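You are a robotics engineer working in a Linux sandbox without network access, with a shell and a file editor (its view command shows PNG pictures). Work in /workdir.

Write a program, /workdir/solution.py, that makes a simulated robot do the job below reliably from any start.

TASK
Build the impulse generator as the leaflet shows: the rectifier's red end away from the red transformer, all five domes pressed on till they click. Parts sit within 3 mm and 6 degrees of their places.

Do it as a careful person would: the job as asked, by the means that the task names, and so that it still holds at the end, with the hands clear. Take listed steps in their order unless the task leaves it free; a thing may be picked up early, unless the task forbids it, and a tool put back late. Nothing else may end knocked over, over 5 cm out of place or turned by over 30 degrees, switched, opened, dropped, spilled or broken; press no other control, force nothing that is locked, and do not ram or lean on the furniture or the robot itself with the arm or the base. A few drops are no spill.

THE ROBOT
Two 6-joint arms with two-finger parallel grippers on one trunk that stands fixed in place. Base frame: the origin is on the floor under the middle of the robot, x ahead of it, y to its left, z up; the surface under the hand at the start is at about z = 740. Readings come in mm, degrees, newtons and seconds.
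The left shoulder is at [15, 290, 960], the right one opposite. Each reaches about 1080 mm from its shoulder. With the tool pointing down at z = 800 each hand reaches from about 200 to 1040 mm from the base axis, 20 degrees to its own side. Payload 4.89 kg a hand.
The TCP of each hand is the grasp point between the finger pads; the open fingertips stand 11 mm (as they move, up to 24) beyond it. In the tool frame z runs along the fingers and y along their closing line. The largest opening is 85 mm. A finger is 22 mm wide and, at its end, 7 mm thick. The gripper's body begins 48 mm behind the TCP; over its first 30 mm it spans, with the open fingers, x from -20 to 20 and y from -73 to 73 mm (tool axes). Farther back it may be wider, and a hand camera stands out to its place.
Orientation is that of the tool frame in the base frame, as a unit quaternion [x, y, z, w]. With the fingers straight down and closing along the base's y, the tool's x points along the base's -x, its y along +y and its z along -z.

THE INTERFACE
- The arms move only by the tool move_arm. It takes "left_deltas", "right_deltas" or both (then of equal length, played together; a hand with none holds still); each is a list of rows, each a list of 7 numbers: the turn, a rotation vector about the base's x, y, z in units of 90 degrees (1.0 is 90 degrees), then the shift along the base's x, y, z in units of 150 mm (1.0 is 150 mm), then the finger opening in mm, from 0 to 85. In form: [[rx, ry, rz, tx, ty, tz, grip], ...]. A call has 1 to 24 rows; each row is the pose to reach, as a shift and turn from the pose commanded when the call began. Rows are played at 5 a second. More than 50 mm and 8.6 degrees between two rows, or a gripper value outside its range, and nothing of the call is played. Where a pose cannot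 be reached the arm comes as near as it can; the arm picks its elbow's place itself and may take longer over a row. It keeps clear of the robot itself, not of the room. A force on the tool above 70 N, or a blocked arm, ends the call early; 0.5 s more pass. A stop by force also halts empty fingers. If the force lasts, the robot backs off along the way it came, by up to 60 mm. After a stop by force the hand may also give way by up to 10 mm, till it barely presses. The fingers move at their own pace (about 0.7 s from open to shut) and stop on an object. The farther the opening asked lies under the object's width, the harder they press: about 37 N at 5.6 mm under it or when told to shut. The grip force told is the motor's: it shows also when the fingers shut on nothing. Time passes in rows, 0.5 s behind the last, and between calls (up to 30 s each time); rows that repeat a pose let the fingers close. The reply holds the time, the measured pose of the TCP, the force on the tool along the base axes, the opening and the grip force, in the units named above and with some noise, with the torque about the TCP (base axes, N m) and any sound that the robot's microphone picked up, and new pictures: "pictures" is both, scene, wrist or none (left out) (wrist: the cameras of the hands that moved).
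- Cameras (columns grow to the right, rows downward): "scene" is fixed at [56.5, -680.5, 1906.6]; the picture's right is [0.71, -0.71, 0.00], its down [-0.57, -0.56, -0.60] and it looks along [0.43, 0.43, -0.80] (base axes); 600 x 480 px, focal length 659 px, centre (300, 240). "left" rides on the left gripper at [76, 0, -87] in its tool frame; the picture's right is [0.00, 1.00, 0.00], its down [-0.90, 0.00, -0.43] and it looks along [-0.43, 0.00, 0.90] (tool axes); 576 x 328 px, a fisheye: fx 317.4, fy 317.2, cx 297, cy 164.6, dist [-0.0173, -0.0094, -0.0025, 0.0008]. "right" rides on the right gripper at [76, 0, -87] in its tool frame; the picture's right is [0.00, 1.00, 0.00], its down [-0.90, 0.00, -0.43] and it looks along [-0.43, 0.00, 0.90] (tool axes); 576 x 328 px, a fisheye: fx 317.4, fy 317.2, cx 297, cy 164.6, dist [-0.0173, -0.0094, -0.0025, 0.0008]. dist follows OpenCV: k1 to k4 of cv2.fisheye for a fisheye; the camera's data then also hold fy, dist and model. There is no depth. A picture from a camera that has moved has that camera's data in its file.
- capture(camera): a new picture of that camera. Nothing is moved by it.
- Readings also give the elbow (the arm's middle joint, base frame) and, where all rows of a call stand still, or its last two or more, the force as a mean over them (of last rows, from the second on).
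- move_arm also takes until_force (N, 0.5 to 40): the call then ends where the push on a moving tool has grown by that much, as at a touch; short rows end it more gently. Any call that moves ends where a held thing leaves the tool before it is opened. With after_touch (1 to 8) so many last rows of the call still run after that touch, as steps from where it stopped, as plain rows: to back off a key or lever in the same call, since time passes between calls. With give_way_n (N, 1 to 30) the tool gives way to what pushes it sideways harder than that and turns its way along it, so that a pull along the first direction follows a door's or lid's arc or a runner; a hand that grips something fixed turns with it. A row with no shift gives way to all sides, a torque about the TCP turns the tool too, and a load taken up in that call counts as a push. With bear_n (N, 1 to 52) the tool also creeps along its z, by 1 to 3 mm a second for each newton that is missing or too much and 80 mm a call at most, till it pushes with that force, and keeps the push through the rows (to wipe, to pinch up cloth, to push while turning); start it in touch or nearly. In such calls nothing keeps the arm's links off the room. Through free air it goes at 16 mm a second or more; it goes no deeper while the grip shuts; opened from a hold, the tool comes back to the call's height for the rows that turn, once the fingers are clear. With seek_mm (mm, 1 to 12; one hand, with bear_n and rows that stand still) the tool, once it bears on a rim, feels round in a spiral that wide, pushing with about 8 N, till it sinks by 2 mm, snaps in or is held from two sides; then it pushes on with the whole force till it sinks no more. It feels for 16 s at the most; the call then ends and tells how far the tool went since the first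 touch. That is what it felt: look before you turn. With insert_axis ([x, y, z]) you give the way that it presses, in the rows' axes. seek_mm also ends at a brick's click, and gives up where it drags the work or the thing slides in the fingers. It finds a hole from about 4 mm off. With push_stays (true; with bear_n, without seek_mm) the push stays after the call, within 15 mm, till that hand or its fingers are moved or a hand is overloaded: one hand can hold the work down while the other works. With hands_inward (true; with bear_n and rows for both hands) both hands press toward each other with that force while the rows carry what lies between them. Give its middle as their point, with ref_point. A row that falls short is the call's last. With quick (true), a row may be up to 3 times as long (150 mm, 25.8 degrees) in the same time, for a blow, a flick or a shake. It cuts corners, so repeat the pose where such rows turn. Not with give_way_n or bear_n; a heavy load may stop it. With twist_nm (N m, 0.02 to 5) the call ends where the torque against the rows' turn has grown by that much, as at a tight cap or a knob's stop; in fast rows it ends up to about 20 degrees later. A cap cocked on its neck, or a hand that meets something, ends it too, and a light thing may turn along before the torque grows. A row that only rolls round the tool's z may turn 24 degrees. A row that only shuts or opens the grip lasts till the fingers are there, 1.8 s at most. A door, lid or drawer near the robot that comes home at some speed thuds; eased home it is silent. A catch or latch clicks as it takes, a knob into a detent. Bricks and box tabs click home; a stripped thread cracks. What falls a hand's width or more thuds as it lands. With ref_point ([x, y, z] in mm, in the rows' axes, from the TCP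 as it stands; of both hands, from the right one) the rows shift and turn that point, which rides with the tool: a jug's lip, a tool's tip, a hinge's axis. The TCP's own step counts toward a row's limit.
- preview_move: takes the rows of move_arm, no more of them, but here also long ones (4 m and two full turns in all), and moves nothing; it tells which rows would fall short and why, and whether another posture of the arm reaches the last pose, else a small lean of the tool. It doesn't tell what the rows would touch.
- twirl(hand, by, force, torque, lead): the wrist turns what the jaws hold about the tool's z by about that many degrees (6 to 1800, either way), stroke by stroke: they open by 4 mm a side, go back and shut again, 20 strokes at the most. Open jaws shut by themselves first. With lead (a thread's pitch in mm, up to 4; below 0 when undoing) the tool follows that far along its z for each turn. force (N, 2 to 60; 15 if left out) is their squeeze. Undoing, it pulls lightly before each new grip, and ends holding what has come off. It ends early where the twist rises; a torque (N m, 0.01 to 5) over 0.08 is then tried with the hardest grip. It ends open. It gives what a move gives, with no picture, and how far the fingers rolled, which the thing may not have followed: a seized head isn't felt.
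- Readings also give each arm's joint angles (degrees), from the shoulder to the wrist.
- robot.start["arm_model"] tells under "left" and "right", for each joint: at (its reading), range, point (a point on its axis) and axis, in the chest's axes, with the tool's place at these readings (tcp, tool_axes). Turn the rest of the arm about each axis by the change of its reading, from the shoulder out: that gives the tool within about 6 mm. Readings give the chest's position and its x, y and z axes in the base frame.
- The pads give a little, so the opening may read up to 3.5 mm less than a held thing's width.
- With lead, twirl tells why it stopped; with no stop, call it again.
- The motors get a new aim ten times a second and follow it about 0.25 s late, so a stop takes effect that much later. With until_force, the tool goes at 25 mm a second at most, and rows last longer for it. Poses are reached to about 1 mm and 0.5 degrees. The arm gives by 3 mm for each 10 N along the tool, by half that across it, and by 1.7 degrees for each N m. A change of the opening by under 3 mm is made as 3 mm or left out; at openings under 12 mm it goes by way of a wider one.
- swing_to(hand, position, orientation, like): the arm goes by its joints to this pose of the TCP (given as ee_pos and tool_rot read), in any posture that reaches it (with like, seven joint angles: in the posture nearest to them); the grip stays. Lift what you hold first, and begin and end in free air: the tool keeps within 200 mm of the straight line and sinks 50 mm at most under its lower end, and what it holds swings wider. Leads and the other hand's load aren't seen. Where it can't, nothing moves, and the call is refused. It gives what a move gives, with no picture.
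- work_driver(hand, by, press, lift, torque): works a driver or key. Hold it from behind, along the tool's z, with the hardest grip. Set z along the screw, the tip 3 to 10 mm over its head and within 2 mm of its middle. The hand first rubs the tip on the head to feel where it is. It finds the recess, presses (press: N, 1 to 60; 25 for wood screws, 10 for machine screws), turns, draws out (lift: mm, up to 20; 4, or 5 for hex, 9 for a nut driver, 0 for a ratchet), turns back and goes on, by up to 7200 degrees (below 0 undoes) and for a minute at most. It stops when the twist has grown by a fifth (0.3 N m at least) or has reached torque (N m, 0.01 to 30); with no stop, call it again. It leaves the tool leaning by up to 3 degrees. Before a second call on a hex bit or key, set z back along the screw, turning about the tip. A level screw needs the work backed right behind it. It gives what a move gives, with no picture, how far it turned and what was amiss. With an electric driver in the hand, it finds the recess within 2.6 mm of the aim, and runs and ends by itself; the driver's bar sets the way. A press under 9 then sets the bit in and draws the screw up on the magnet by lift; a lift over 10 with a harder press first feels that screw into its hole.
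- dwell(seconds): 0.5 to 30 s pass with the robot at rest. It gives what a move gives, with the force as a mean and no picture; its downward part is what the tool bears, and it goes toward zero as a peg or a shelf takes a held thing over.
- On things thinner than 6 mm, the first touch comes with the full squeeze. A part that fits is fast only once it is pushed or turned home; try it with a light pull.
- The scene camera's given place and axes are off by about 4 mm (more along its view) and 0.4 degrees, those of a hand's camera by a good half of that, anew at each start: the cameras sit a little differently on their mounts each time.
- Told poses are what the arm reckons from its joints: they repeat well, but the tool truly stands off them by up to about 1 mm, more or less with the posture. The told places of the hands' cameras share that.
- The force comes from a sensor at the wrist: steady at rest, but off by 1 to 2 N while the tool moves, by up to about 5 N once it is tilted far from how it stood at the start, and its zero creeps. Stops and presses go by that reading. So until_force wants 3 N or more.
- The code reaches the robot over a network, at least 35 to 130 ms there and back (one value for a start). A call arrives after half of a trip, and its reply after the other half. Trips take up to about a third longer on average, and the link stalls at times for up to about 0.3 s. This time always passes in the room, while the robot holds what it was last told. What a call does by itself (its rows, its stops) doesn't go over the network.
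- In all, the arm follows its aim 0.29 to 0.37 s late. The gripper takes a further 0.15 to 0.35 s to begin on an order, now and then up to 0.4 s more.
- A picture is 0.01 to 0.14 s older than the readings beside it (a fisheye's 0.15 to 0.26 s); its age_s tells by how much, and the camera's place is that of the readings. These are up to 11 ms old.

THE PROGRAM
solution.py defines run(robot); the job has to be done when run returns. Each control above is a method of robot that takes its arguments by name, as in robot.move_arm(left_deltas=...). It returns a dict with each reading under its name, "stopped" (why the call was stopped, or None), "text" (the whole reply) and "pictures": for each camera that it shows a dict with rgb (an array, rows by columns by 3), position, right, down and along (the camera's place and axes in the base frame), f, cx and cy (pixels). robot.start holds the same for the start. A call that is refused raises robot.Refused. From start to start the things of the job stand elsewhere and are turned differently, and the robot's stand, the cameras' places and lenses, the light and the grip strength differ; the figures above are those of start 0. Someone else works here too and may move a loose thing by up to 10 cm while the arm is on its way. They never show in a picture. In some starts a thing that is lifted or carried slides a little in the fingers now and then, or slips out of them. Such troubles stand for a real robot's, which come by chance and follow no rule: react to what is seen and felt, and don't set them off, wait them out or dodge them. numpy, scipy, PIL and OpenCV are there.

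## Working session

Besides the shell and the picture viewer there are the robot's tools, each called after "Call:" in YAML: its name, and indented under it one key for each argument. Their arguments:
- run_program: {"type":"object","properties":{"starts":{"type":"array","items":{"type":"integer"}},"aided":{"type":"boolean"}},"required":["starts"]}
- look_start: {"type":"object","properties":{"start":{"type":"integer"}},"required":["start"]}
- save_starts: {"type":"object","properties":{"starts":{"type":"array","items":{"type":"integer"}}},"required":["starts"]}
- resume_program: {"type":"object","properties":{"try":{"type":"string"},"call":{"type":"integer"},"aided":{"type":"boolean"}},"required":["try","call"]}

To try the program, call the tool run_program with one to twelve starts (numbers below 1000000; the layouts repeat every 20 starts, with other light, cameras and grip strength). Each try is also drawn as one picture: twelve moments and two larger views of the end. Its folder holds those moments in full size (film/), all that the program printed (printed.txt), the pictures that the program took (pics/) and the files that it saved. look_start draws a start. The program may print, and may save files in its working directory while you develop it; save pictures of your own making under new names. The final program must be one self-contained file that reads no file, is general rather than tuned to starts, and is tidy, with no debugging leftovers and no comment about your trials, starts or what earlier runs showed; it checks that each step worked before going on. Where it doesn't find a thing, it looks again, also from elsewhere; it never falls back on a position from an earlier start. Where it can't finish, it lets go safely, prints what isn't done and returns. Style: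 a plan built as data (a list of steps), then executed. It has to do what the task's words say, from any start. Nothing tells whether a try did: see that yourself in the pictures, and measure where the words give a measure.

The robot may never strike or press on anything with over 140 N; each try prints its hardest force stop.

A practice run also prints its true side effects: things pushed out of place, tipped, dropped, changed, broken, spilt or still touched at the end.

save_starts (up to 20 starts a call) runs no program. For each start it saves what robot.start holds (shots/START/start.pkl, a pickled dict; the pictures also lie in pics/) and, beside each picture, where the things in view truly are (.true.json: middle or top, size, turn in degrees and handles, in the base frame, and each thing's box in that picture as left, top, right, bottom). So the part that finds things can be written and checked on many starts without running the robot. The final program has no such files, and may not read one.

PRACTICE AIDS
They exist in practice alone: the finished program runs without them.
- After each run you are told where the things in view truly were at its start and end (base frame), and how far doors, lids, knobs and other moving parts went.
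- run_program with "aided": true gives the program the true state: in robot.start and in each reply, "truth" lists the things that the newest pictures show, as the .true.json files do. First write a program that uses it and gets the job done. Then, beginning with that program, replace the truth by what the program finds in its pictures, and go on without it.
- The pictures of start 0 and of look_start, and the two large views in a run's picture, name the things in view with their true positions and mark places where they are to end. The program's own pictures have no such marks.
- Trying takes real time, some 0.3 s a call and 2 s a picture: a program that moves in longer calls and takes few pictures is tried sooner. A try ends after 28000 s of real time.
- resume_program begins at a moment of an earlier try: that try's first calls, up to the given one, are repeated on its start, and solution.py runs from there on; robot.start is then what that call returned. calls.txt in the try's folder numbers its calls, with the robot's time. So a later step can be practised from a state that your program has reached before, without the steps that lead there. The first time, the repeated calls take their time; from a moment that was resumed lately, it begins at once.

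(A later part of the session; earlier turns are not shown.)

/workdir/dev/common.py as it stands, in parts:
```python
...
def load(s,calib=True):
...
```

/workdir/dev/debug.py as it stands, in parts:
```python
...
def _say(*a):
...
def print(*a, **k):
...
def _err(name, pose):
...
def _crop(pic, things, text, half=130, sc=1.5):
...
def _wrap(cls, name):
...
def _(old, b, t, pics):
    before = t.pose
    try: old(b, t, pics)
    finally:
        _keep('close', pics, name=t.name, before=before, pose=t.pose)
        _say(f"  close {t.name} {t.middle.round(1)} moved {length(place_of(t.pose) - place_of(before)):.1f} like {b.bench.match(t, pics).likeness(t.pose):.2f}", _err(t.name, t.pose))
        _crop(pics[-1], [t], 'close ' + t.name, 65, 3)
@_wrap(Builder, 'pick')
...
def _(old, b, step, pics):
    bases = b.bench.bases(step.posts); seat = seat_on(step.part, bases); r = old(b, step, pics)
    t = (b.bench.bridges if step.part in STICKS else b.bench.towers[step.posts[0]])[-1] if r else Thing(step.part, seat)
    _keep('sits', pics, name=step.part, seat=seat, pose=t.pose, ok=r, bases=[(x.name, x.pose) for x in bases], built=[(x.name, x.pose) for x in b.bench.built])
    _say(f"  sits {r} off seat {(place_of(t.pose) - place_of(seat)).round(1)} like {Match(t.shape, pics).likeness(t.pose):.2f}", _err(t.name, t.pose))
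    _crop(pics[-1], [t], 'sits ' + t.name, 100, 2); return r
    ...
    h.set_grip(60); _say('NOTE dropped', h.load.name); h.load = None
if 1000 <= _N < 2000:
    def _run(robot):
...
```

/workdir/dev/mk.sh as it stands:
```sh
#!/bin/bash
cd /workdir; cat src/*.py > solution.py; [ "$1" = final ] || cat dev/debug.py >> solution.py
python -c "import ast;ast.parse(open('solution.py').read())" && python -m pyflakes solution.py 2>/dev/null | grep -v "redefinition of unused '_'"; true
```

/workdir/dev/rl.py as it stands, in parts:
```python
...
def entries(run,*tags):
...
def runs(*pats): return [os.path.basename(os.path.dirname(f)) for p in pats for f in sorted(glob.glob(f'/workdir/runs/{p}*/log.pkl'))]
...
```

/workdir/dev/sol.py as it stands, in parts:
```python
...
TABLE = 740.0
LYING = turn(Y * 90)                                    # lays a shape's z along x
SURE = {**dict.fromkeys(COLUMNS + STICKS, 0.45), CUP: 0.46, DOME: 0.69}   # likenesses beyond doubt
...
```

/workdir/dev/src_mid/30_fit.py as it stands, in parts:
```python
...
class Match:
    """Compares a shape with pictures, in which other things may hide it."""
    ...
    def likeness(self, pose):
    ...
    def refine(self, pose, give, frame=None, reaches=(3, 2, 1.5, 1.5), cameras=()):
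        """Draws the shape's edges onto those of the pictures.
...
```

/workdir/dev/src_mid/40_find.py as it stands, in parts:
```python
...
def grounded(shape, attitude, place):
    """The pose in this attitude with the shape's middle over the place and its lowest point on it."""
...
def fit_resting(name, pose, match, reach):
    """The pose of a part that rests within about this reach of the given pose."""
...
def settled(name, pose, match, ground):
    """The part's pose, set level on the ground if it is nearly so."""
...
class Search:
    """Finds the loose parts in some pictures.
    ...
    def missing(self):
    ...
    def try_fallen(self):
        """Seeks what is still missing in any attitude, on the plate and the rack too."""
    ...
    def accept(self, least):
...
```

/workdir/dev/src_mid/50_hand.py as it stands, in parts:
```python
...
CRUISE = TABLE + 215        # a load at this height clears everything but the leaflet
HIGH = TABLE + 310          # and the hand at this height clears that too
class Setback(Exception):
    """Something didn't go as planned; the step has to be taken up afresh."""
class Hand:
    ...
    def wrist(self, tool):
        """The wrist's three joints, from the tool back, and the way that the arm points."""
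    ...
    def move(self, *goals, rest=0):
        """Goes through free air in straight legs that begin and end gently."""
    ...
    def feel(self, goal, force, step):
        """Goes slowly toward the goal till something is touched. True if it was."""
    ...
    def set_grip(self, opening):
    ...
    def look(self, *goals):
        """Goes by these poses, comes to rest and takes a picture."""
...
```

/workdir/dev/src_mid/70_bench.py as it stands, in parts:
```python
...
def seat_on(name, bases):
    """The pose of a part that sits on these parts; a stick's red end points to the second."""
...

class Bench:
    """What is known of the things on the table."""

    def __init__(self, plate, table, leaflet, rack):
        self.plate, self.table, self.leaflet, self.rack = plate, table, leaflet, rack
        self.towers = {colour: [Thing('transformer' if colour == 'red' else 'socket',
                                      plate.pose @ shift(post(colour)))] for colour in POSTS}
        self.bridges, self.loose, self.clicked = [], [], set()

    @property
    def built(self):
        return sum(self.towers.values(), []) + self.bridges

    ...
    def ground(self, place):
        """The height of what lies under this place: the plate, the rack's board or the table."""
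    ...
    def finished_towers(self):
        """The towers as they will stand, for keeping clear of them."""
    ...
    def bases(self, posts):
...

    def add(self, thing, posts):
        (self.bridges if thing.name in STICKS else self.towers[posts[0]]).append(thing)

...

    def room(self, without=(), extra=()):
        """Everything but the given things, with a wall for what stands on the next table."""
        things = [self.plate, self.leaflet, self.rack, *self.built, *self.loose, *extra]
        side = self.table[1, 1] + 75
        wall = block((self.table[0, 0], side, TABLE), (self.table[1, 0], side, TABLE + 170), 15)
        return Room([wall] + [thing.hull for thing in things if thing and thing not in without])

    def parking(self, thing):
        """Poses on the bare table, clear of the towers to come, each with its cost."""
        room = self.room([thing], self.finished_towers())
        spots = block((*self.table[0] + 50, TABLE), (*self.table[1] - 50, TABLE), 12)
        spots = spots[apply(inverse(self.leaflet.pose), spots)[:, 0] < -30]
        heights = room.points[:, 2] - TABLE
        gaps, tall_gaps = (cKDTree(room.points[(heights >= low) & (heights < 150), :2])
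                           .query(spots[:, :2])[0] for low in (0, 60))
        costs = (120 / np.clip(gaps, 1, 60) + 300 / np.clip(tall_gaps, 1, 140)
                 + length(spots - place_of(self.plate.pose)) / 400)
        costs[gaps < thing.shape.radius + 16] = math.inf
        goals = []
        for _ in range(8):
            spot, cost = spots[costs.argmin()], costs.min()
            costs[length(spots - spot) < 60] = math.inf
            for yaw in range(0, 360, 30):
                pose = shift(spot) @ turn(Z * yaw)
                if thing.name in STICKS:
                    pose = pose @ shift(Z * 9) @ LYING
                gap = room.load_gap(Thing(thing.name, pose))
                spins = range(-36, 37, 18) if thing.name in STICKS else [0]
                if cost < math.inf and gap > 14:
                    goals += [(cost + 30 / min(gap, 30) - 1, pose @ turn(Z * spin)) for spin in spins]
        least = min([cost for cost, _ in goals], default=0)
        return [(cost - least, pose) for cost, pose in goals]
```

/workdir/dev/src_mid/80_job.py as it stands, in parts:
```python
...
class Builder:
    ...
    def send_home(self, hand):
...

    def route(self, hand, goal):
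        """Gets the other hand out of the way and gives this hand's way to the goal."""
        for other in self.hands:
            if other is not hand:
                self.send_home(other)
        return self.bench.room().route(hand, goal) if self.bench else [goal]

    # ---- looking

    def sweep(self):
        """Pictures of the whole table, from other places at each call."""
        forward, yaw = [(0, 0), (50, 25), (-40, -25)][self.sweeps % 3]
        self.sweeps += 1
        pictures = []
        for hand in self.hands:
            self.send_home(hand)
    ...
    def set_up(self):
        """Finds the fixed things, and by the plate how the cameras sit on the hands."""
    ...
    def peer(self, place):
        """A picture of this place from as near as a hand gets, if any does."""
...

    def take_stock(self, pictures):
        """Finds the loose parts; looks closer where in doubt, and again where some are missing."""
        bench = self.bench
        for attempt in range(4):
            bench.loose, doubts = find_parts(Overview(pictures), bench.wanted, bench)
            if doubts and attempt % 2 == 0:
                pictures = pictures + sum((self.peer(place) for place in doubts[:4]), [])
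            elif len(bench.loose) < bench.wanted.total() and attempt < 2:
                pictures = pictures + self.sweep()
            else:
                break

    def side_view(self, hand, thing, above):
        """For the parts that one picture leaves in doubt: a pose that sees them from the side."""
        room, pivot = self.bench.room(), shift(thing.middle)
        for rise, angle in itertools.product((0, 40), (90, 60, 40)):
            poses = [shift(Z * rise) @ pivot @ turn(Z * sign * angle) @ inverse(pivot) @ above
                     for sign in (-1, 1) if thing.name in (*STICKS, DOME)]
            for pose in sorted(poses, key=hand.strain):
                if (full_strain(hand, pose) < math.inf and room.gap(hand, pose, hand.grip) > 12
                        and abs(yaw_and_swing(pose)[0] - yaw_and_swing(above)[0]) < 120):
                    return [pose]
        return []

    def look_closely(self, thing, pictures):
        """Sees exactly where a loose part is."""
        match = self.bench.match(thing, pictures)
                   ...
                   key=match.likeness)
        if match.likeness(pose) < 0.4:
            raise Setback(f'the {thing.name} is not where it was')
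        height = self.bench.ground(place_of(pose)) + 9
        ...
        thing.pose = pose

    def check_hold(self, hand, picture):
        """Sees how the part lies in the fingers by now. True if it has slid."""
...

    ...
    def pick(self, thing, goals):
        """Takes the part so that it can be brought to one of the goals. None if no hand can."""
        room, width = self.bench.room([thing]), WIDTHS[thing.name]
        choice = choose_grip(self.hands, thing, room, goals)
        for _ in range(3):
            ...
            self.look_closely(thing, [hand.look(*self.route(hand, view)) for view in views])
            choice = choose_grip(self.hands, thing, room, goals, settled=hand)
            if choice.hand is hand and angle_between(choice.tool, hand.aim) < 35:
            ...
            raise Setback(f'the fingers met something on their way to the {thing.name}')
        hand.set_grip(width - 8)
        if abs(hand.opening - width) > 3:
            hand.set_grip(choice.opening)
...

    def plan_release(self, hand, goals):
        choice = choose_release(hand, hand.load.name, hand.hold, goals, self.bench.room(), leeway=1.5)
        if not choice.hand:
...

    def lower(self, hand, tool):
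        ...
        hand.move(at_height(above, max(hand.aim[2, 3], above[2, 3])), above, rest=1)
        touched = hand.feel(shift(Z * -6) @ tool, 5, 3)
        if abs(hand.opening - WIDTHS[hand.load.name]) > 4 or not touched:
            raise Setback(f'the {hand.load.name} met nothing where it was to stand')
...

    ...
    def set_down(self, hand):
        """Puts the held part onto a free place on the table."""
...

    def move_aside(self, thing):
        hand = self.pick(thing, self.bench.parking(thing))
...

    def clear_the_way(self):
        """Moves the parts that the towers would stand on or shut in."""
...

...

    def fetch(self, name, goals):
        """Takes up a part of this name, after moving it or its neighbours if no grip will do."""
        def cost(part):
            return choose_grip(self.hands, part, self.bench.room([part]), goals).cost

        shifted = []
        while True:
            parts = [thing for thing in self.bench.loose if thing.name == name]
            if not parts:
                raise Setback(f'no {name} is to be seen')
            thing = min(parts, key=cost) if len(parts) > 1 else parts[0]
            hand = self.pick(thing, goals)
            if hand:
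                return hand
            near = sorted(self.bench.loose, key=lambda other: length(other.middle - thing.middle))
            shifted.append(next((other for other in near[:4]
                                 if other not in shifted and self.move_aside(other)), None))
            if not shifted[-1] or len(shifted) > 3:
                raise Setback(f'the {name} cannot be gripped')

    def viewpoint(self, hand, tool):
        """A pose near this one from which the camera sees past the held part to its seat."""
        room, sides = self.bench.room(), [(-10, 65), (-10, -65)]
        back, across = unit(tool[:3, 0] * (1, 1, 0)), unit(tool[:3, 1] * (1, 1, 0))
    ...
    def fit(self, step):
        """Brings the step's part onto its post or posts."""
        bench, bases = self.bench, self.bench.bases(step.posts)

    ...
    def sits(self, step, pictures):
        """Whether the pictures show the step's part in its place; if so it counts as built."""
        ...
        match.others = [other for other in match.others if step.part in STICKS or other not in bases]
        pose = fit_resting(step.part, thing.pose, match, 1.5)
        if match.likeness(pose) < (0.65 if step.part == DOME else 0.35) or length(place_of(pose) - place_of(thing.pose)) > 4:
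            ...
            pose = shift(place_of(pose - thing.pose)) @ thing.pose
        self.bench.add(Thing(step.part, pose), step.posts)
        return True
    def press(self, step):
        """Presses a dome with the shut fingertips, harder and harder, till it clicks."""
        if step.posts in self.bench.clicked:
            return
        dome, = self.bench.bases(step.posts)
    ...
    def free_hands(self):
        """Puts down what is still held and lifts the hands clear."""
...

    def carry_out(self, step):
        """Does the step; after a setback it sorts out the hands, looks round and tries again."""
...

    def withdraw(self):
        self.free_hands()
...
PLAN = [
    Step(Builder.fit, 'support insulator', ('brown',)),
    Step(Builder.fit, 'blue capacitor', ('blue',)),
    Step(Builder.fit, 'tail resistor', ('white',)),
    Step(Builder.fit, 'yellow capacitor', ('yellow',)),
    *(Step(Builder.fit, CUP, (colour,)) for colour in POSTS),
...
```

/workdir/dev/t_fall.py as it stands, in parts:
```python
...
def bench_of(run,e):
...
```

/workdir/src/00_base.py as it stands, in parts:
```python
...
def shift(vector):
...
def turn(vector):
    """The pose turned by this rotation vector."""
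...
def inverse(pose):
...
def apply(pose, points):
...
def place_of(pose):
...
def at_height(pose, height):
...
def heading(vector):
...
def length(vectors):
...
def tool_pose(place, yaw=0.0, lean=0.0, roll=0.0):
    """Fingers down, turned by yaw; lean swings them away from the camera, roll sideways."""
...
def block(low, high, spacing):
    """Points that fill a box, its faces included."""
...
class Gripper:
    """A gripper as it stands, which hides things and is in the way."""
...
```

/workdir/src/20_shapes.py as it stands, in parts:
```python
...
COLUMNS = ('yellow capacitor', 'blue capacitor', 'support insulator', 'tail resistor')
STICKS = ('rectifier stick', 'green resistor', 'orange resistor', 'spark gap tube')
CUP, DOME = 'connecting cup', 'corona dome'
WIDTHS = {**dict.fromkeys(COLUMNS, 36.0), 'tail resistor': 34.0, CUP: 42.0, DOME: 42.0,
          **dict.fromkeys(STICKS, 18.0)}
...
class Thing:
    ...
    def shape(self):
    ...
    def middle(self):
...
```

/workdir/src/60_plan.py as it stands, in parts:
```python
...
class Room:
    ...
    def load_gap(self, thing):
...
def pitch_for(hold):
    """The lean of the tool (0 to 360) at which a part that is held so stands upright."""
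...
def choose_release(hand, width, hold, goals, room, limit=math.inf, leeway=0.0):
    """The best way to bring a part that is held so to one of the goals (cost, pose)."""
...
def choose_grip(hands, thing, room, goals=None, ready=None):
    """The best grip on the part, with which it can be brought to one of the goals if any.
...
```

```bash
cd /workdir && python - <<'E'
def sub(f,a,b,n=1):
    s=open('src/'+f).read(); assert s.count(a)>=1,(f,a); assert n!=1 or s.count(a)==1,(f,a,s.count(a)); open('src/'+f,'w').write(s.replace(a,b))
def between(f,a,b,new):
    s=open('src/'+f).read(); i=s.index(a); j=s.index(b,i); open('src/'+f,'w').write(s[:i]+new+s[j:])
f='70_bench.py'
sub(f,'''        self.bridges, self.loose, self.clicked = [], [], set()
''','''        self.bridges, self.loose, self.clicked = {}, [], set()
        self.grippers = []                      # of a hand that holds a part up for the other
''')
sub(f,"sum(self.towers.values(), []) + self.bridges","sum(self.towers.values(), list(self.bridges.values()))")
between(f,"    def add(self","    def room(",'''    def has(self, name, posts):
        return posts in self.bridges or self.towers[posts[0]][-1].name == name

    def add(self, thing, posts):
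        if thing.name in STICKS:
            self.bridges[posts] = thing
        else:
            self.towers[posts[0]].append(thing)

    def forget(self, name, posts):
        if self.has(name, posts):
            self.bridges.pop(posts) if name in STICKS else self.towers[posts[0]].pop()

    def match(self, thing, pictures, extra=()):
        others = [other for other in (*self.built, *self.loose, *self.grippers, *extra)
                  if other is not thing and other.name != 'socket']
        return Match(thing.shape, pictures, others)

''')
sub(f,"*self.built, *self.loose, *extra]\n        side","*self.built, *self.loose, *self.grippers,\n                  *extra]\n        side")
s=open('src/'+f).read(); i=s.index("    def parking(")
s=s[:i]+'''    def parking(self, thing):
        """Poses on the bare table, clear of the towers to come, each with its cost."""
        room = self.room([thing], self.finished_towers())
        spots = block((*self.table[0] + 50, TABLE), (*self.table[1] - 50, TABLE), 12)
        spots = spots[apply(inverse(self.leaflet.pose), spots)[:, 0] < -30]
        heights = room.points[:, 2] - TABLE
        gaps, tall_gaps = (cKDTree(room.points[(heights >= low) & (heights < 150), :2])
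                           .query(spots[:, :2])[0] for low in (0, 60))
        costs = (120 / np.clip(gaps, 1, 60) + 300 / np.clip(tall_gaps, 1, 140)
                 + length(spots - place_of(self.plate.pose)) / 400)
        costs[gaps < thing.shape.radius + 16] = math.inf
        goals = []
        for _ in range(8):
            spot, cost = spots[costs.argmin()], costs.min()
            costs[length(spots - spot) < 60] = math.inf
            for poses in rests(thing, spot) if cost < math.inf else ():
                gap = room.load_gap(Thing(thing.name, poses[0]))
                goals += [(cost + 30 / min(gap, 30) - 1, pose) for pose in poses if gap > 14]
        least = min([cost for cost, _ in goals], default=0)
        return [(cost - least, pose) for cost, pose in goals]

'''
s=s.replace('''class Bench:''','''def rests(thing, spot):
    """The ways to put a part down here, each as the poses that take up the same room.

    What has toppled stays so, but lies across the table, which suits either wrist.
    """
    if thing.toppled:
        attitude = turn(Z * -heading(thing.pose[:3, 2])) @ thing.pose
        return [[grounded(thing.shape, turn(Z * yaw) @ attitude, spot)] for yaw in (-90, 90)]
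    poses = [shift(spot) @ turn(Z * yaw) for yaw in range(0, 360, 30)]
    if thing.name in STICKS:
        return [[pose @ shift(Z * 9) @ LYING @ turn(Z * spin) for spin in range(-36, 37, 18)]
                for pose in poses]
    return [poses]


class Bench:''')
open('src/'+f,'w').write(s)

f='80_job.py'
between(f,"    def route(self","    # ---- looking",'''    def idle_hands(self):
        return [hand for hand in self.hands if not hand.load]

    def route(self, hand, goal):
        """Gets the other hand out of the way, if it is idle, and gives this hand's way."""
        for other in self.idle_hands():
            if other is not hand:
                self.send_home(other)
        return self.bench.room().route(hand, goal) if self.bench else [goal]

''')
between(f,"    def take_stock(","    def side_view(",'''    def take_stock(self, pictures):
        """Finds the loose parts; looks closer where in doubt, and again where some are missing."""
        for attempt in range(4):
            search = Search(pictures, self.bench)
            if search.missing:
                search.try_fallen()
                search.accept(1.0)
            doubts = search.doubts()
            search.accept(0.72)
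            self.bench.loose = search.found
            if doubts and attempt % 2 == 0:
                pictures = pictures + sum((self.peer(place) for place in doubts[:4]), [])
            elif search.missing and attempt < 2:
                pictures = pictures + self.sweep()
            else:
                break

''')
sub(f,"if thing.name in (*STICKS, DOME)]","if thing.fallen or thing.name in (*STICKS, DOME)]")
between(f,"        if match.likeness(pose) < 0.4:","    def check_hold(",'''        if match.likeness(pose) < 0.87 * SURE[thing.name]:
            raise Setback(f'the {thing.name} is not where it was')
        thing.pose = settled(thing.name, pose, match, self.bench.ground(place_of(pose)))

''')
sub(f,"room, width = self.bench.room([thing]), WIDTHS[thing.name]\n        choice = choose_grip(self.hands,","room = self.bench.room([thing])\n        choice = choose_grip(self.idle_hands(),")
sub(f,"choose_grip(self.hands, thing, room, goals, settled=hand)","choose_grip(self.idle_hands(), thing, room, goals, ready=hand)")
sub(f,"set_grip(width - 8)\n        if abs(hand.opening - width) > 3:","set_grip(thing.width - 8)\n        if abs(hand.opening - thing.width) > 3:")
sub(f,"choose_release(hand, hand.load.name, hand.hold,","choose_release(hand, hand.load.width, hand.hold,")
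sub(f,"WIDTHS[hand.load.name]","hand.load.width",0)
sub(f,"hand.feel(shift(Z * -6) @ tool, 5, 3)\n        if abs","hand.feel(shift(Z * -12) @ tool, 5, 3)\n        if abs")
between(f,"    def move_aside(","    def clear_the_way(",'''    def hand_over(self, giver, pitch):
        """Holds a toppled part up, its top upward, for the other hand to take. Gives that hand."""
        bench, (taker,) = self.bench, self.idle_hands()
        place = np.array([420, -250 * giver.sign, HIGH])
        yaw = giver.wrist(tool_pose(place))[1]
        low, high = tool_pose(place, yaw), tool_pose(place + Z * 1.35 * pitch, yaw, pitch)
        over = high[2, 3] + 150
        self.check_hold(giver, giver.look(*self.route(giver, low)))
        thing = Thing(giver.load.name, high @ giver.hold)
        try:
            taker.move(at_height(taker.home, over))
            giver.move(high, rest=2)
            bench.loose.append(thing)
            bench.grippers = [Gripper(giver.tool, giver.opening)]
            if thing.toppled or not self.pick(thing, bench.parking(thing)):
                raise Setback(f'the {thing.name} cannot be taken over')
            giver.load = None
            giver.set_grip(thing.width + 20)
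            giver.move(high @ shift(Z * -50))
        finally:
            bench.loose, bench.grippers = [other for other in bench.loose if other is not thing], []
            taker.move(at_height(taker.aim, over), at_height(taker.home, over), taker.home)
            giver.move(low)
        return taker

    def move_aside(self, thing):
        """Puts the part onto a free place, upright if that can be done. False if no hand gets it."""
        hand = self.pick(thing, self.bench.parking(thing))
        if hand and thing.toppled and pitch_for(hand.hold) < MOST_PITCH + 40:
            hand = self.hand_over(hand, min(pitch_for(hand.hold) - 5, MOST_PITCH))
        if hand:
            self.set_down(hand)
        return bool(hand)

''')
between(f,"    def fetch(","    def viewpoint(",'''    def fetch(self, name, goals):
        """Takes up a part of this name, after moving it or its neighbours if no grip will do."""
        def cost(part):
            return choose_grip(self.hands, part, self.bench.room([part]), goals).cost

        shifted = []
        for _ in range(5):
            parts = [thing for thing in self.bench.loose if thing.name == name]
            if not parts:
                raise Setback(f'no {name} is to be seen')
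            parts = [part for part in parts if not part.fallen] or parts
            thing = min(parts, key=cost) if len(parts) > 1 else parts[0]
            hand = not thing.fallen and self.pick(thing, goals)
            if hand:
                return hand
            near = sorted(self.bench.loose, key=lambda other: length(other.middle - thing.middle))
            near = [other for other in near[:4] if other.fallen or other not in shifted]
            shifted.append(next((other for other in near if self.move_aside(other)), None))
            if not shifted[-1]:
                break
        raise Setback(f'the {name} cannot be gripped')

''')
sub(f,'''        """Brings the step's part onto its post or posts."""
''','''        """Brings the step's part onto its post or posts, unless it is there."""
        if self.bench.has(step.part, step.posts):
            return
''')
between(f,"        pose = fit_resting(step.part, thing.pose, match, 1.5)","        self.bench.add(",'''        poses = [match.refine(thing.pose, (1, 1, 1, 0, 0, 0), reaches=(2, 1.5)),
                 fit_resting(step.part, thing.pose, match, 1.5)]
        poses = [pose for pose in poses if length(place_of(pose - thing.pose)) < 4
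                 and match.likeness(pose) > (0.65 if step.part == DOME else 0.35)]
        if not poses:
            return False
        pose = poses[-1]
        if step.part not in STICKS:
            pose = shift(place_of(pose - thing.pose)) @ thing.pose
''')
sub(f,'''        if step.posts in self.bench.clicked:
''','''        self.fit(step)
        if step.posts in self.bench.clicked:
''')
between(f,"    def carry_out(","    def withdraw(",'''    def recover(self, step):
        """Sorts out the hands, sees whether the step's part is in its place, and looks round."""
        self.free_hands()
        self.bench.forget(step.part, step.posts)
        pictures = self.sweep()
        seat = seat_on(step.part, self.bench.bases(step.posts))
        self.sits(step, self.peer(place_of(seat)) or pictures)
        self.take_stock(pictures)

    def carry_out(self, step):
        for attempt in range(6):
            try:
                if attempt:
                    self.recover(step)
                if attempt or step is PLAN[0]:
                    self.clear_the_way()
                return step.action(self, step)
            except Setback as setback:
                print(f'{step}: {setback}')
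        raise Setback('it was tried six times')

''')

# debug
s=open('dev/debug.py').read()
s=s.replace("t = (b.bench.bridges if step.part in STICKS else b.bench.towers[step.posts[0]])[-1] if r","t = (b.bench.bridges[step.posts] if step.part in STICKS else b.bench.towers[step.posts[0]][-1]) if r")
s=s.replace("        _crop(pics[-1], [t], 'close ' + t.name, 65, 3)","        _crop(pics[-1], [t], 'close ' + t.name, *((130, 1.5) if t.fallen else (65, 3)))")
s=s[:s.index('if 1000 <= _N < 2000:')]+'''@_wrap(Builder, 'hand_over')
def _(old, b, h, pitch):
    _say(f'NOTE hand_over {h.load.name} from {h.side} pitch {pitch:.0f}'); r = old(b, h, pitch); _say('NOTE taken over'); return r
def _topple(b, t, rng):
    """let a part fall from a leaning hand over a free place"""
    goals = b.bench.parking(t); h = b.pick(t, goals)
    if not h: return
    tool = b.plan_release(h, goals).tool; h.move(*b.route(h, at_height(tool, CRUISE)))
    yaw = h.wrist(tool)[1] + rng.uniform(-60, 60)
    h.move(tool_pose((*place_of(tool)[:2], TABLE + (85 if t.name in COLUMNS else 135)), yaw, 45 if t.name in COLUMNS else 75), rest=2)
    h.set_grip(70); h.load = None; _say('NOTE dropped', t.name); h.move(at_height(tool, CRUISE))
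if 1000 <= _N < 2000:
    def _run(robot):
        b = Builder(robot); b.set_up(); rng = random.Random(_N)
        for name in (rng.choice(COLUMNS), CUP, DOME):
            try: _topple(b, rng.choice([t for t in b.bench.loose if t.name == name]), rng)
            except Setback as x: _say('NOTE', x); b.free_hands()
        for _ in range(4):
            try:
                b.free_hands(); b.take_stock(b.sweep()); fallen = [t for t in b.bench.loose if t.fallen]
                _say('NOTE fallen', [(t.name, _err(t.name, t.pose)) for t in fallen])
                if not fallen: break
                for t in fallen: b.move_aside(t)
            except Setback as x: print(x)
        b.withdraw()
'''
open('dev/debug.py','w').write(s)
E
bash dev/mk.sh
cat > dev/t_stock.py <<'E'
from t_fall import *
for r in sys.argv[1:]:
    e=next(entries(r,'stock')); b=bench_of(r,e); t0=time.process_time()
    s=Search(e['pics'],b); m0=dict(s.missing)
    if s.missing: s.try_fallen(); s.accept(1.0)
    D=s.doubts(); s.accept(.72); L={id(t):l for l,t in s.trials}
    print(r,'cpu %.0f'%(time.process_time()-t0),'first missing',m0,'then',dict(s.missing),'doubts',len(D),'lowest',[(t.name[:5],round(float(L[id(t)]),2)) for t in sorted(s.found,key=lambda t:L[id(t)])[:3]],flush=True)
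    for n,p in e['loose']:
        t=Thing(n,p); d=min([length(t.middle-f.middle) for f in s.found if f.name==n and not f.fallen]+[999])
        if d>2: print('   DIFF',n,t.middle.round(),round(d,1))
E
cd dev; python -c "import common"; R=($(python -c "from rl import *; print(*runs('009','010','011'))")); echo ${#R[@]}; (python t_stock.py ${R[@]:0:10} > /tmp/a.txt 2>&1 & python t_stock.py ${R[@]:10} > /tmp/b.txt 2>&1; wait); cat /tmp/a.txt /tmp/b.txt
```

```text
17
009_start1 cpu 25 first missing {} then {} doubts 0 lowest [('coron', 1.06), ('coron', 1.08), ('coron', 1.08)]
009_start13 cpu 25 first missing {} then {} doubts 0 lowest [('coron', 1.02), ('coron', 1.07), ('coron', 1.08)]
009_start4 cpu 26 first missing {'orange resistor': 1, 'spark gap tube': 1} then {} doubts 5 lowest [('orang', 0.76), ('spark', 0.88), ('coron', 1.07)]
   DIFF orange resistor [690. -45. 763.] 8.2
010_start20 cpu 25 first missing {} then {} doubts 0 lowest [('coron', 1.08), ('coron', 1.09), ('coron', 1.09)]
010_start23 cpu 24 first missing {} then {} doubts 0 lowest [('coron', 1.03), ('coron', 1.06), ('coron', 1.12)]
010_start25 cpu 64 first missing {'corona dome': 1} then {} doubts 6 lowest [('coron', 0.98), ('coron', 1.06), ('coron', 1.1)]
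010_start27 cpu 26 first missing {} then {} doubts 0 lowest [('coron', 1.11), ('coron', 1.12), ('coron', 1.12)]
010_start28 cpu 73 first missing {'rectifier stick': 1, 'orange resistor': 1, 'corona dome': 1} then {} doubts 7 lowest [('orang', 0.97), ('recti', 0.97), ('coron', 1.0)]
010_start31 cpu 69 first missing {'corona dome': 1} then {} doubts 0 lowest [('coron', 1.05), ('spark', 1.05), ('coron', 1.09)]
   DIFF corona dome [464.  35. 752.] 4.3
011_start1002 cpu 25 first missing {} then {} doubts 0 lowest [('coron', 1.04), ('coron', 1.1), ('coron', 1.13)]
011_start1006 cpu 77 first missing {'corona dome': 1} then {} doubts 8 lowest [('coron', 0.99), ('coron', 1.01), ('coron', 1.02)]
011_start1009 cpu 25 first missing {} then {} doubts 0 lowest [('coron', 1.01), ('coron', 1.07), ('coron', 1.08)]
011_start1010 cpu 23 first missing {} then {} doubts 0 lowest [('coron', 1.04), ('coron', 1.09), ('coron', 1.09)]
011_start42 cpu 24 first missing {} then {} doubts 0 lowest [('coron', 1.07), ('coron', 1.08), ('coron', 1.1)]
011_start46 cpu 26 first missing {} then {} doubts 0 lowest [('coron', 1.04), ('coron', 1.1), ('coron', 1.1)]
011_start49 cpu 81 first missing {'corona dome': 1} then {} doubts 0 lowest [('coron', 1.03), ('coron', 1.08), ('coron', 1.14)]
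011_start50 cpu 24 first missing {'rectifier stick': 1} then {} doubts 1 lowest [('recti', 0.86), ('coron', 1.08), ('coron', 1.1)]
   DIFF rectifier stick [535.  66. 762.] 6.0
```

Call:
run_program:
  starts: [1003,1005,1007,1008]
  aided: true

```text
start 1003: the program ran to its end; ended at 155 s after 62 calls; force stops 0; side effects: imp cup1 is still touched; picture: runs/012_start1003/film.png
truly, at the start (base frame, mm): support insulator middle [548.0, 124.0, 787.0], turned 92.0 degrees; blue capacitor middle [579.0, 249.0, 787.0], turned -101.0 degrees; tail resistor middle [373.0, 24.0, 787.0], turned -76.0 degrees; yellow capacitor middle [439.0, 184.0, 787.0], turned 108.0 degrees; connecting cup middle [389.0, -194.0, 757.0], turned 170.0 degrees; connecting cup middle [649.0, 53.0, 757.0], turned 167.0 degrees; connecting cup middle [477.0, 61.0, 757.0], turned 94.0 degrees; connecting cup middle [656.0, 175.0, 757.0], turned 109.0 degrees; connecting cup middle [458.0, 275.0, 757.0], turned -115.0 degrees; rectifier stick middle [553.0, -277.0, 763.0], turned 110.0 degrees; green resistor middle [624.0, -107.0, 763.0], turned 113.0 degrees; spark gap tube middle [555.0, -547.0, 749.0], turned -167.0 degrees; orange resistor middle [449.0, -405.0, 749.0], turned 88.0 degrees; corona dome middle [447.0, -514.0, 752.0], turned -37.0 degrees; corona dome middle [822.0, -454.0, 752.0], turned -84.0 degrees; corona dome middle [394.0, -363.0, 752.0], turned -143.0 degrees
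truly, at the end (base frame, mm): support insulator middle [548.0, 124.0, 787.0], turned 92.0 degrees; blue capacitor middle [579.0, 249.0, 787.0], turned -101.0 degrees; tail resistor middle [368.0, 15.0, 759.0], turned -164.0 degrees; yellow capacitor middle [439.0, 184.0, 787.0], turned 108.0 degrees; connecting cup middle [389.0, -194.0, 757.0], turned 170.0 degrees; connecting cup middle [390.0, -11.0, 950.0], turned 147.0 degrees; connecting cup middle [477.0, 61.0, 757.0], turned 94.0 degrees; connecting cup middle [656.0, 175.0, 757.0], turned 109.0 degrees; connecting cup middle [458.0, 275.0, 757.0], turned -115.0 degrees; rectifier stick middle [553.0, -277.0, 763.0], turned 110.0 degrees; green resistor middle [624.0, -107.0, 763.0], turned 113.0 degrees; spark gap tube middle [555.0, -547.0, 749.0], turned -167.0 degrees; orange resistor middle [449.0, -405.0, 749.0], turned 88.0 degrees; corona dome middle [447.0, -514.0, 752.0], turned -37.0 degrees; corona dome middle [822.0, -454.0, 752.0], turned -84.0 degrees; corona dome middle [394.0, -363.0, 752.0], turned -143.0 degrees
name == name]), rng)
         ~~~~~~~^^^^^^^^^^^^^^^^^^^^^^^^^^^^^^^^^^^^^^^^^^^^^^^^^^^^^^^^^^^^^^^^^^
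  File "solution.py", line 2044, in _topple
    h.move(tool_pose((*place_of(tool)[:2], TABLE + (85 if t.name in COLUMNS else 135)), yaw, 45 if t.name in COLUMNS else 75), rest=2)
    ~~~~~~^^^^^^^^^^^^^^^^^^^^^^^^^^^^^^^^^^^^^^^^^^^^^^^^^^^^^^^^^^^^^^^^^^^^^^^^^^^^^^^^^^^^^^^^^^^^^^^^^^^^^^^^^^^^^^^^^^^^^^^^^^^^
  File "solution.py", line 1129, in move
    raise Setback(f'the {self.side} arm was stopped: {self.reply["stopped"]}')
<run_path>.Setback: the right arm was stopped: None

During handling of the above exception, another exception occurred:

Traceback (most recent call last):
  File "solution.py", line 2020, in run
    try: _run(_Robot(robot))
         ~~~~^^^^^^^^^^^^^^^
  File "solution.py", line 2051, in _run
    except Setback as x: _say('NOTE', x); b.free_hands()
                                          ~~~~~~~~~~~~^^
  File "solution.py", line 1849, in free_hands
    self.set_down(hand)
    ~~~~~~~~~~~~~^^^^^^
  File "solution.py", line 1662, in set_down
    picture = hand.look(*self.route(hand, above))
                         ~~~~~~~~~~^^^^^^^^^^^^^
  File "solution.py", line 1486, in route
    return self.bench.room().route(hand, goal) if self.bench else [goal]
           ~~~~~~~~~~~~~~~~~~~~~~~^^^^^^^^^^^^
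  File "solution.py", line 1227, in route
    raise Setback('there is no free way for the hand')
<run_path>.Setback: there is no free way for the hand

calls 62 time 155.2

start 1005: the program ran to its end; ended at 159 s after 62 calls; force stops 0; side effects: imp cup3 is still touched; picture: runs/012_start1005/film.png
truly, at the start (base frame, mm): support insulator middle [465.0, 179.0, 787.0], turned 154.0 degrees; blue capacitor middle [630.0, 176.0, 787.0], turned -110.0 degrees; tail resistor middle [603.0, 303.0, 787.0], turned 171.0 degrees; yellow capacitor middle [602.0, 89.0, 787.0], turned 32.0 degrees; connecting cup middle [373.0, 0.0, 757.0], turned 175.0 degrees; connecting cup middle [732.0, 207.0, 757.0], turned -19.0 degrees; connecting cup middle [436.0, 286.0, 757.0], turned -167.0 degrees; connecting cup middle [358.0, 141.0, 757.0], turned -178.0 degrees; connecting cup middle [545.0, 185.0, 757.0], turned 85.0 degrees; rectifier stick middle [653.0, -61.0, 759.0], turned -163.0 degrees; green resistor middle [519.0, -235.0, 763.0], turned -20.0 degrees; spark gap tube middle [616.0, -464.0, 749.0], turned -23.0 degrees; orange resistor middle [408.0, -300.0, 749.0], turned -47.0 degrees; corona dome middle [434.0, -385.0, 752.0], turned 155.0 degrees; corona dome middle [751.0, -385.0, 752.0], turned -17.0 degrees; corona dome middle [397.0, -460.0, 752.0], turned -93.0 degrees
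truly, at the end (base frame, mm): support insulator middle [465.0, 179.0, 787.0], turned 154.0 degrees; blue capacitor middle [630.0, 176.0, 787.0], turned -110.0 degrees; tail resistor middle [352.0, 102.0, 759.0], turned -113.0 degrees; yellow capacitor middle [602.0, 89.0, 787.0], turned 32.0 degrees; connecting cup middle [373.0, 0.0, 757.0], turned 175.0 degrees; connecting cup middle [732.0, 207.0, 757.0], turned -19.0 degrees; connecting cup middle [436.0, 286.0, 757.0], turned -167.0 degrees; connecting cup middle [519.0, -469.0, 890.0], turned 104.0 degrees; connecting cup middle [545.0, 185.0, 757.0], turned 85.0 degrees; rectifier stick middle [653.0, -61.0, 759.0], turned -163.0 degrees; green resistor middle [519.0, -235.0, 763.0], turned -20.0 degrees; spark gap tube middle [616.0, -464.0, 749.0], turned -23.0 degrees; corona dome middle [434.0, -385.0, 752.0], turned 155.0 degrees; corona dome middle [751.0, -385.0, 752.0], turned -17.0 degrees; corona dome middle [397.0, -460.0, 752.0], turned -93.0 degrees; crosspiece holder middle [590.0, -340.0, 754.0], turned -90.0 degrees
Traceback (most recent call last):
  File "solution.py", line 2050, in _run
    try: _topple(b, rng.choice([t for t in b.bench.loose if t.name == name]), rng)
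         ~~~~~~~^^^^^^^^^^^^^^^^^^^^^^^^^^^^^^^^^^^^^^^^^^^^^^^^^^^^^^^^^^^^^^^^^^
  File "solution.py", line 2044, in _topple
    h.move(tool_pose((*place_of(tool)[:2], TABLE + (85 if t.name in COLUMNS else 135)), yaw, 45 if t.name in COLUMNS else 75), rest=2)
    ~~~~~~^^^^^^^^^^^^^^^^^^^^^^^^^^^^^^^^^^^^^^^^^^^^^^^^^^^^^^^^^^^^^^^^^^^^^^^^^^^^^^^^^^^^^^^^^^^^^^^^^^^^^^^^^^^^^^^^^^^^^^^^^^^^
  File "solution.py", line 1129, in move
    raise Setback(f'the {self.side} arm was stopped: {self.reply["stopped"]}')
<run_path>.Setback: the right arm was stopped: None

During handling of the above exception, another exception occurred:

Traceback (most recent call last):
  File "solution.py", line 2020, in run
    try: _run(_Robot(robot))
         ~~~~^^^^^^^^^^^^^^^
  File "solution.py", line 2051, in _run
    except Setback as x: _say('NOTE', x); b.free_hands()
                                          ~~~~~~~~~~~~^^
  File "solution.py", line 1847, in free_hands
    hand.move(way_in(hand.aim), at_height(way_in(hand.aim), max(CRUISE, hand.aim[2, 3] + 20)))
    ~~~~~~~~~^^^^^^^^^^^^^^^^^^^^^^^^^^^^^^^^^^^^^^^^^^^^^^^^^^^^^^^^^^^^^^^^^^^^^^^^^^^^^^^^^
  File "solution.py", line 1129, in move
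    raise Setback(f'the {self.side} arm was stopped: {self.reply["stopped"]}')
<run_path>.Setback: the right arm was stopped: None

calls 62 time 159.2

start 1007: the program ran to its end; ended at 191 s after 76 calls; force stops 1, the hardest at 70 N; side effects: imp upright3 is still touched; imp dome0 is still touched; picture: runs/012_start1007/film.png
truly, at the start (base frame, mm): support insulator middle [568.0, 271.0, 787.0], turned 155.0 degrees; blue capacitor middle [768.0, 475.0, 787.0], turned -128.0 degrees; tail resistor middle [575.0, 469.0, 787.0], turned -24.0 degrees; yellow capacitor middle [480.0, 489.0, 787.0], turned -76.0 degrees; connecting cup middle [760.0, 306.0, 757.0], turned -33.0 degrees; connecting cup middle [682.0, 268.0, 757.0], turned 74.0 degrees; connecting cup middle [444.0, 52.0, 757.0], turned 177.0 degrees; connecting cup middle [410.0, 304.0, 757.0], turned 144.0 degrees; connecting cup middle [512.0, 402.0, 757.0], turned 15.0 degrees; rectifier stick middle [649.0, -122.0, 749.0], turned 175.0 degrees; green resistor middle [558.0, -291.0, 749.0], turned 144.0 degrees; spark gap tube middle [721.0, 98.0, 749.0], turned -56.0 degrees; orange resistor middle [710.0, -264.0, 749.0], turned -180.0 degrees; corona dome middle [441.0, -137.0, 752.0], turned 16.0 degrees; corona dome middle [831.0, -275.0, 752.0], turned 81.0 degrees; corona dome middle [449.0, -208.0, 752.0], turned 170.0 degrees
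truly, at the end (base frame, mm): support insulator middle [568.0, 271.0, 787.0], turned 155.0 degrees; blue capacitor middle [768.0, 475.0, 787.0], turned -128.0 degrees; tail resistor middle [575.0, 469.0, 787.0], turned -24.0 degrees; yellow capacitor middle [410.0, 377.0, 759.0], turned -28.0 degrees; connecting cup middle [760.0, 306.0, 757.0], turned -33.0 degrees; connecting cup middle [682.0, 268.0, 757.0], turned 74.0 degrees; connecting cup middle [444.0, 52.0, 757.0], turned 177.0 degrees; connecting cup middle [410.0, 304.0, 757.0], turned 144.0 degrees; connecting cup middle [581.0, 364.0, 757.0], turned 18.0 degrees; rectifier stick middle [649.0, -122.0, 749.0], turned 175.0 degrees; green resistor middle [558.0, -291.0, 749.0], turned 144.0 degrees; spark gap tube middle [721.0, 98.0, 749.0], turned -56.0 degrees; orange resistor middle [710.0, -264.0, 749.0], turned -180.0 degrees; corona dome middle [429.0, 388.0, 791.0], turned 76.0 degrees; corona dome middle [831.0, -275.0, 752.0], turned 81.0 degrees; corona dome middle [449.0, -208.0, 752.0], turned 170.0 degrees
"]}')
<run_path>.Setback: the left arm was stopped: None

During handling of the above exception, another exception occurred:

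Traceback (most recent call last):
  File "solution.py", line 2020, in run
    try: _run(_Robot(robot))
         ~~~~^^^^^^^^^^^^^^^
  File "solution.py", line 2051, in _run
    except Setback as x: _say('NOTE', x); b.free_hands()
                                          ~~~~~~~~~~~~^^
  File "solution.py", line 1849, in free_hands
    self.set_down(hand)
    ~~~~~~~~~~~~~^^^^^^
  File "solution.py", line 1668, in set_down
    if self.lower(hand, choice.tool):
       ~~~~~~~~~~^^^^^^^^^^^^^^^^^^^
  File "solution.py", line 1965, in <lambda>
    setattr(cls, name, lambda *a, **k: f(old, *a, **k))
                                       ~^^^^^^^^^^^^^^
  File "solution.py", line 2007, in _
    r = old(b, h, tool); _say(f"  lower {h.load.name} -> {r} at {_tp(tool)} part {apply(tool @ h.hold, h.load.shape.middle).round(1)}"); return r
  File "solution.py", line 1642, in lower
    hand.move(at_height(above, max(hand.aim[2, 3], above[2, 3])), above, rest=1)
    ~~~~~~~~~^^^^^^^^^^^^^^^^^^^^^^^^^^^^^^^^^^^^^^^^^^^^^^^^^^^^^^^^^^^^^^^^^^^
  File "solution.py", line 1129, in move
    raise Setback(f'the {self.side} arm was stopped: {self.reply["stopped"]}')
<run_path>.Setback: the left arm was stopped: stopped in row 6 (left hand): the force on the tool passed its limit at 70 N (the readings are from after the stop); the commanded pose is now the measured one

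calls 76 time 190.5

start 1008: the program ran to its end; ended at 724 s after 262 calls; force stops 0; side effects: none; picture: runs/012_start1008/film.png
truly, at the start (base frame, mm): support insulator middle [808.0, 218.0, 787.0], turned -57.0 degrees; blue capacitor middle [554.0, 287.0, 787.0], turned -159.0 degrees; tail resistor middle [500.0, 113.0, 787.0], turned -55.0 degrees; yellow capacitor middle [446.0, -32.0, 787.0], turned -105.0 degrees; connecting cup middle [786.0, 145.0, 757.0], turned -109.0 degrees; connecting cup middle [703.0, 146.0, 757.0], turned -128.0 degrees; connecting cup middle [425.0, 125.0, 757.0], turned 28.0 degrees; connecting cup middle [706.0, 72.0, 757.0], turned 13.0 degrees; connecting cup middle [603.0, 159.0, 757.0], turned 148.0 degrees; rectifier stick middle [678.0, -562.0, 749.0], turned 165.0 degrees; green resistor middle [557.0, -206.0, 763.0], turned -175.0 degrees; spark gap tube middle [759.0, -125.0, 749.0], turned 94.0 degrees; orange resistor middle [419.0, -218.0, 749.0], turned 125.0 degrees; corona dome middle [854.0, -446.0, 752.0], turned -35.0 degrees; corona dome middle [506.0, -330.0, 752.0], turned 8.0 degrees; corona dome middle [380.0, -469.0, 752.0], turned 104.0 degrees
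truly, at the end (base frame, mm): support insulator middle [808.0, 218.0, 787.0], turned -57.0 degrees; blue capacitor middle [554.0, 287.0, 787.0], turned -159.0 degrees; tail resistor middle [616.0, 141.0, 759.0], turned -2.0 degrees; yellow capacitor middle [446.0, -32.0, 787.0], turned -105.0 degrees; connecting cup middle [786.0, 145.0, 757.0], turned -109.0 degrees; connecting cup middle [703.0, 146.0, 757.0], turned -128.0 degrees; connecting cup middle [417.0, 126.0, 757.0], turned 27.0 degrees; connecting cup middle [717.0, 77.0, 757.0], turned 17.0 degrees; connecting cup middle [672.0, 34.0, 757.0], turned 103.0 degrees; rectifier stick middle [678.0, -562.0, 749.0], turned 165.0 degrees; green resistor middle [557.0, -206.0, 763.0], turned -175.0 degrees; spark gap tube middle [759.0, -125.0, 749.0], turned 94.0 degrees; orange resistor middle [419.0, -218.0, 749.0], turned 125.0 degrees; corona dome middle [854.0, -446.0, 752.0], turned -35.0 degrees; corona dome middle [506.0, -330.0, 752.0], turned 8.0 degrees; corona dome middle [380.0, -469.0, 752.0], turned 104.0 degrees
the left arm was stopped: None
calls 262 time 723.9
```

```bash
cd /workdir && for s in 1003 1005 1007; do grep -E '!|NOTE' runs/012_start$s/log.txt | cut -c1-420; echo; done; cut -c1-260 runs/012_start1008/log.txt | sed -n '14,70p'
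```

```text
[51 124s] NOTE dropped tail resistor
[61 153s]    ! None right hand out of reach, approached as far as the arm can: row 12 (row 12: the arm would meet the robot's body; short by 4.0 mm and 4.0 degrees)
[61 153s] NOTE the right arm was stopped: None
    except Setback as x: _say('NOTE', x); b.free_hands()

[51 127s] NOTE dropped tail resistor
[61 158s]    ! None right hand out of reach, approached as far as the arm can: row 10 (row 10: the arm would meet the robot's body; short by 4.0 mm and 4.0 degrees)
[61 158s] NOTE the right arm was stopped: None
[62 159s]    ! None right hand out of reach, approached as far as the arm can: row 2 (row 2: the arm would meet the robot's body; short by 6.0 mm and 0.0 degrees)
    except Setback as x: _say('NOTE', x); b.free_hands()

[51 129s] NOTE dropped yellow capacitor
[59 148s] NOTE the fingers missed the connecting cup
[71 180s]    ! None left hand out of reach, approached as far as the arm can: row 7 (row 7: the arm would meet the robot's body; short by 9.0 mm and 8.0 degrees)
[71 180s] NOTE the left arm was stopped: None
[76 190s]    ! stopped in row 6 (left hand): the force on the tool passed its limit at 70 N (the readings are from after the stop); the commanded pose is now the measured one
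    except Setback as x: _say('NOTE', x); b.free_hands()

[111 284s] NOTE fallen [('corona dome', 'err [ 2.000e-01  3.932e+02 -2.000e-01] yaw -0.0 tilt 178.1/0')]
[115 322s]   close corona dome [506.9  63.2 751.5] moved 0.4 like 0.92 err [  0.9 393.2  -0.5] yaw -0.0 tilt 178.2/0
[119 333s]   picked corona dome by left [508.   62.2 769.1] yaw -48 off 8 open 41.1 hold [ 1.  -0.   5.8]
[119 333s] NOTE hand_over corona dome from left pitch 145
[121 338s]   hold corona dome shift [-0.   0.1  0.1] turn [-0.  0. -0.] like 0.78 open 41.1 err [-85.5  79.3 280.6] yaw -0.0 tilt 170.1/0 | before err [-85.6  79.3 280.7] yaw -0.0 tilt 170.1/0
[127 354s]   close corona dome [ 425.6 -257.6 1262.6] moved 2.0 like 0.86 err [-80.4  72.4 510.6] yaw -0.0 tilt 26.8/0
[131 363s]   picked corona dome by right [ 429.3 -262.1 1273.4] yaw 40 off 26 open 41.7 hold [ 0.1  0.  24.3]
[133 367s]    ! None left hand out of reach, approached as far as the arm can: row 3 (row 3: joint 4 at its end (1 is at the shoulder); short by 4.0 mm and 0.0 degrees)
[136 378s] PRINT the left arm was stopped: None
[139 388s]   hold corona dome shift [0.1 0.7 0. ] turn [0. 0. 0.] like 0.83 open 41.7 err [ 42.3 435.8 120.3] yaw -0.0 tilt 0.1/0 | before err [ 42.8 435.3 120.3] yaw -0.0 tilt 0.1/0
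[142 394s]    stop text: stopped in row 10 (right hand): the force on the tool changed by as much as was asked; the commanded pose now lies on the row's line, as far along as the tool got
[142 394s]    touch [ 0.5 -0.1 13.6] from goal, F [-0.1  0.4  0.8] open 41.7
[143 395s]   lower corona dome -> True at [549.6 104.7 764.3] yaw 32 off 0 part [549.1 105.2 752. ]
[173 441s] stock 18/18 cpu 46 plate [ 595.3 -140.2  754. ] [('yello', 446, -32, 787), ('blue ', 555, 288, 787), ('suppo', 808, 219, 787), ('conne', 672, 34, 757), ('conne', 786, 145, 757), ('conne', 717, 78, 757), ('conne', 417, 126, 757), ('conne', 702, 146, 
[173 441s] NOTE fallen [('tail resistor', 'err [0.2 0.4 0.2] yaw 5.0 tilt 92.1/93')]
[177 481s]   close tail resistor [452.8 136.7 759.4] moved 0.6 like 0.72 err [0.8 0.7 0.4] yaw 3.8 tilt 91.5/93
[177 481s]   no grip for tail resistor
[205 526s] stock 18/18 cpu 47 plate [ 595.3 -140.2  754. ] [('yello', 446, -32, 787), ('blue ', 555, 287, 787), ('suppo', 808, 219, 787), ('conne', 703, 146, 757), ('conne', 417, 126, 757), ('conne', 717, 77, 757), ('conne', 786, 145, 757), ('conne', 672, 34, 
[205 526s] NOTE fallen [('tail resistor', 'err [ 0.6 -0.1  0. ] yaw 5.0 tilt 92.1/93')]
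[209 565s]   close tail resistor [452.9 136.4 759.3] moved 1.1 like 0.72 err [0.9 0.4 0.3] yaw 6.1 tilt 92.9/93
[214 578s]   picked tail resistor by left [456.6  92.6 777.3] yaw -99 off 28 open 40.0 hold [-8.5  0.  15.2]
[216 583s]   hold tail resistor shift [-0.   0.6  0. ] turn [-4.   0.  -1.5] like 0.65 open 40.0 err [1.7 0.3 0.3] yaw 6.9 tilt 93.0/92 | before err [1.2 0.3 0.5] yaw 6.2 tilt 93.0/92
[219 590s]    touch [-0.   0.1 11.9] from goal, F [-1.8  1.1  0.5] open 40.0
[220 591s]   lower tail resistor -> True at [627.2  97.7 776.7] yaw -95 off 31 part [620.  141.1 758.9]
[260 689s] stock 18/18 cpu 144 plate [ 595.3 -140.2  754. ] [('yello', 446, -32, 787), ('blue ', 555, 288, 787), ('suppo', 808, 219, 787), ('tail ', 386, -461, 787), ('conne', 672, 34, 757), ('conne', 417, 126, 757), ('conne', 717, 78, 757), ('conne', 703, 146
[260 689s] NOTE fallen []
[262 724s] END cpu 441
```

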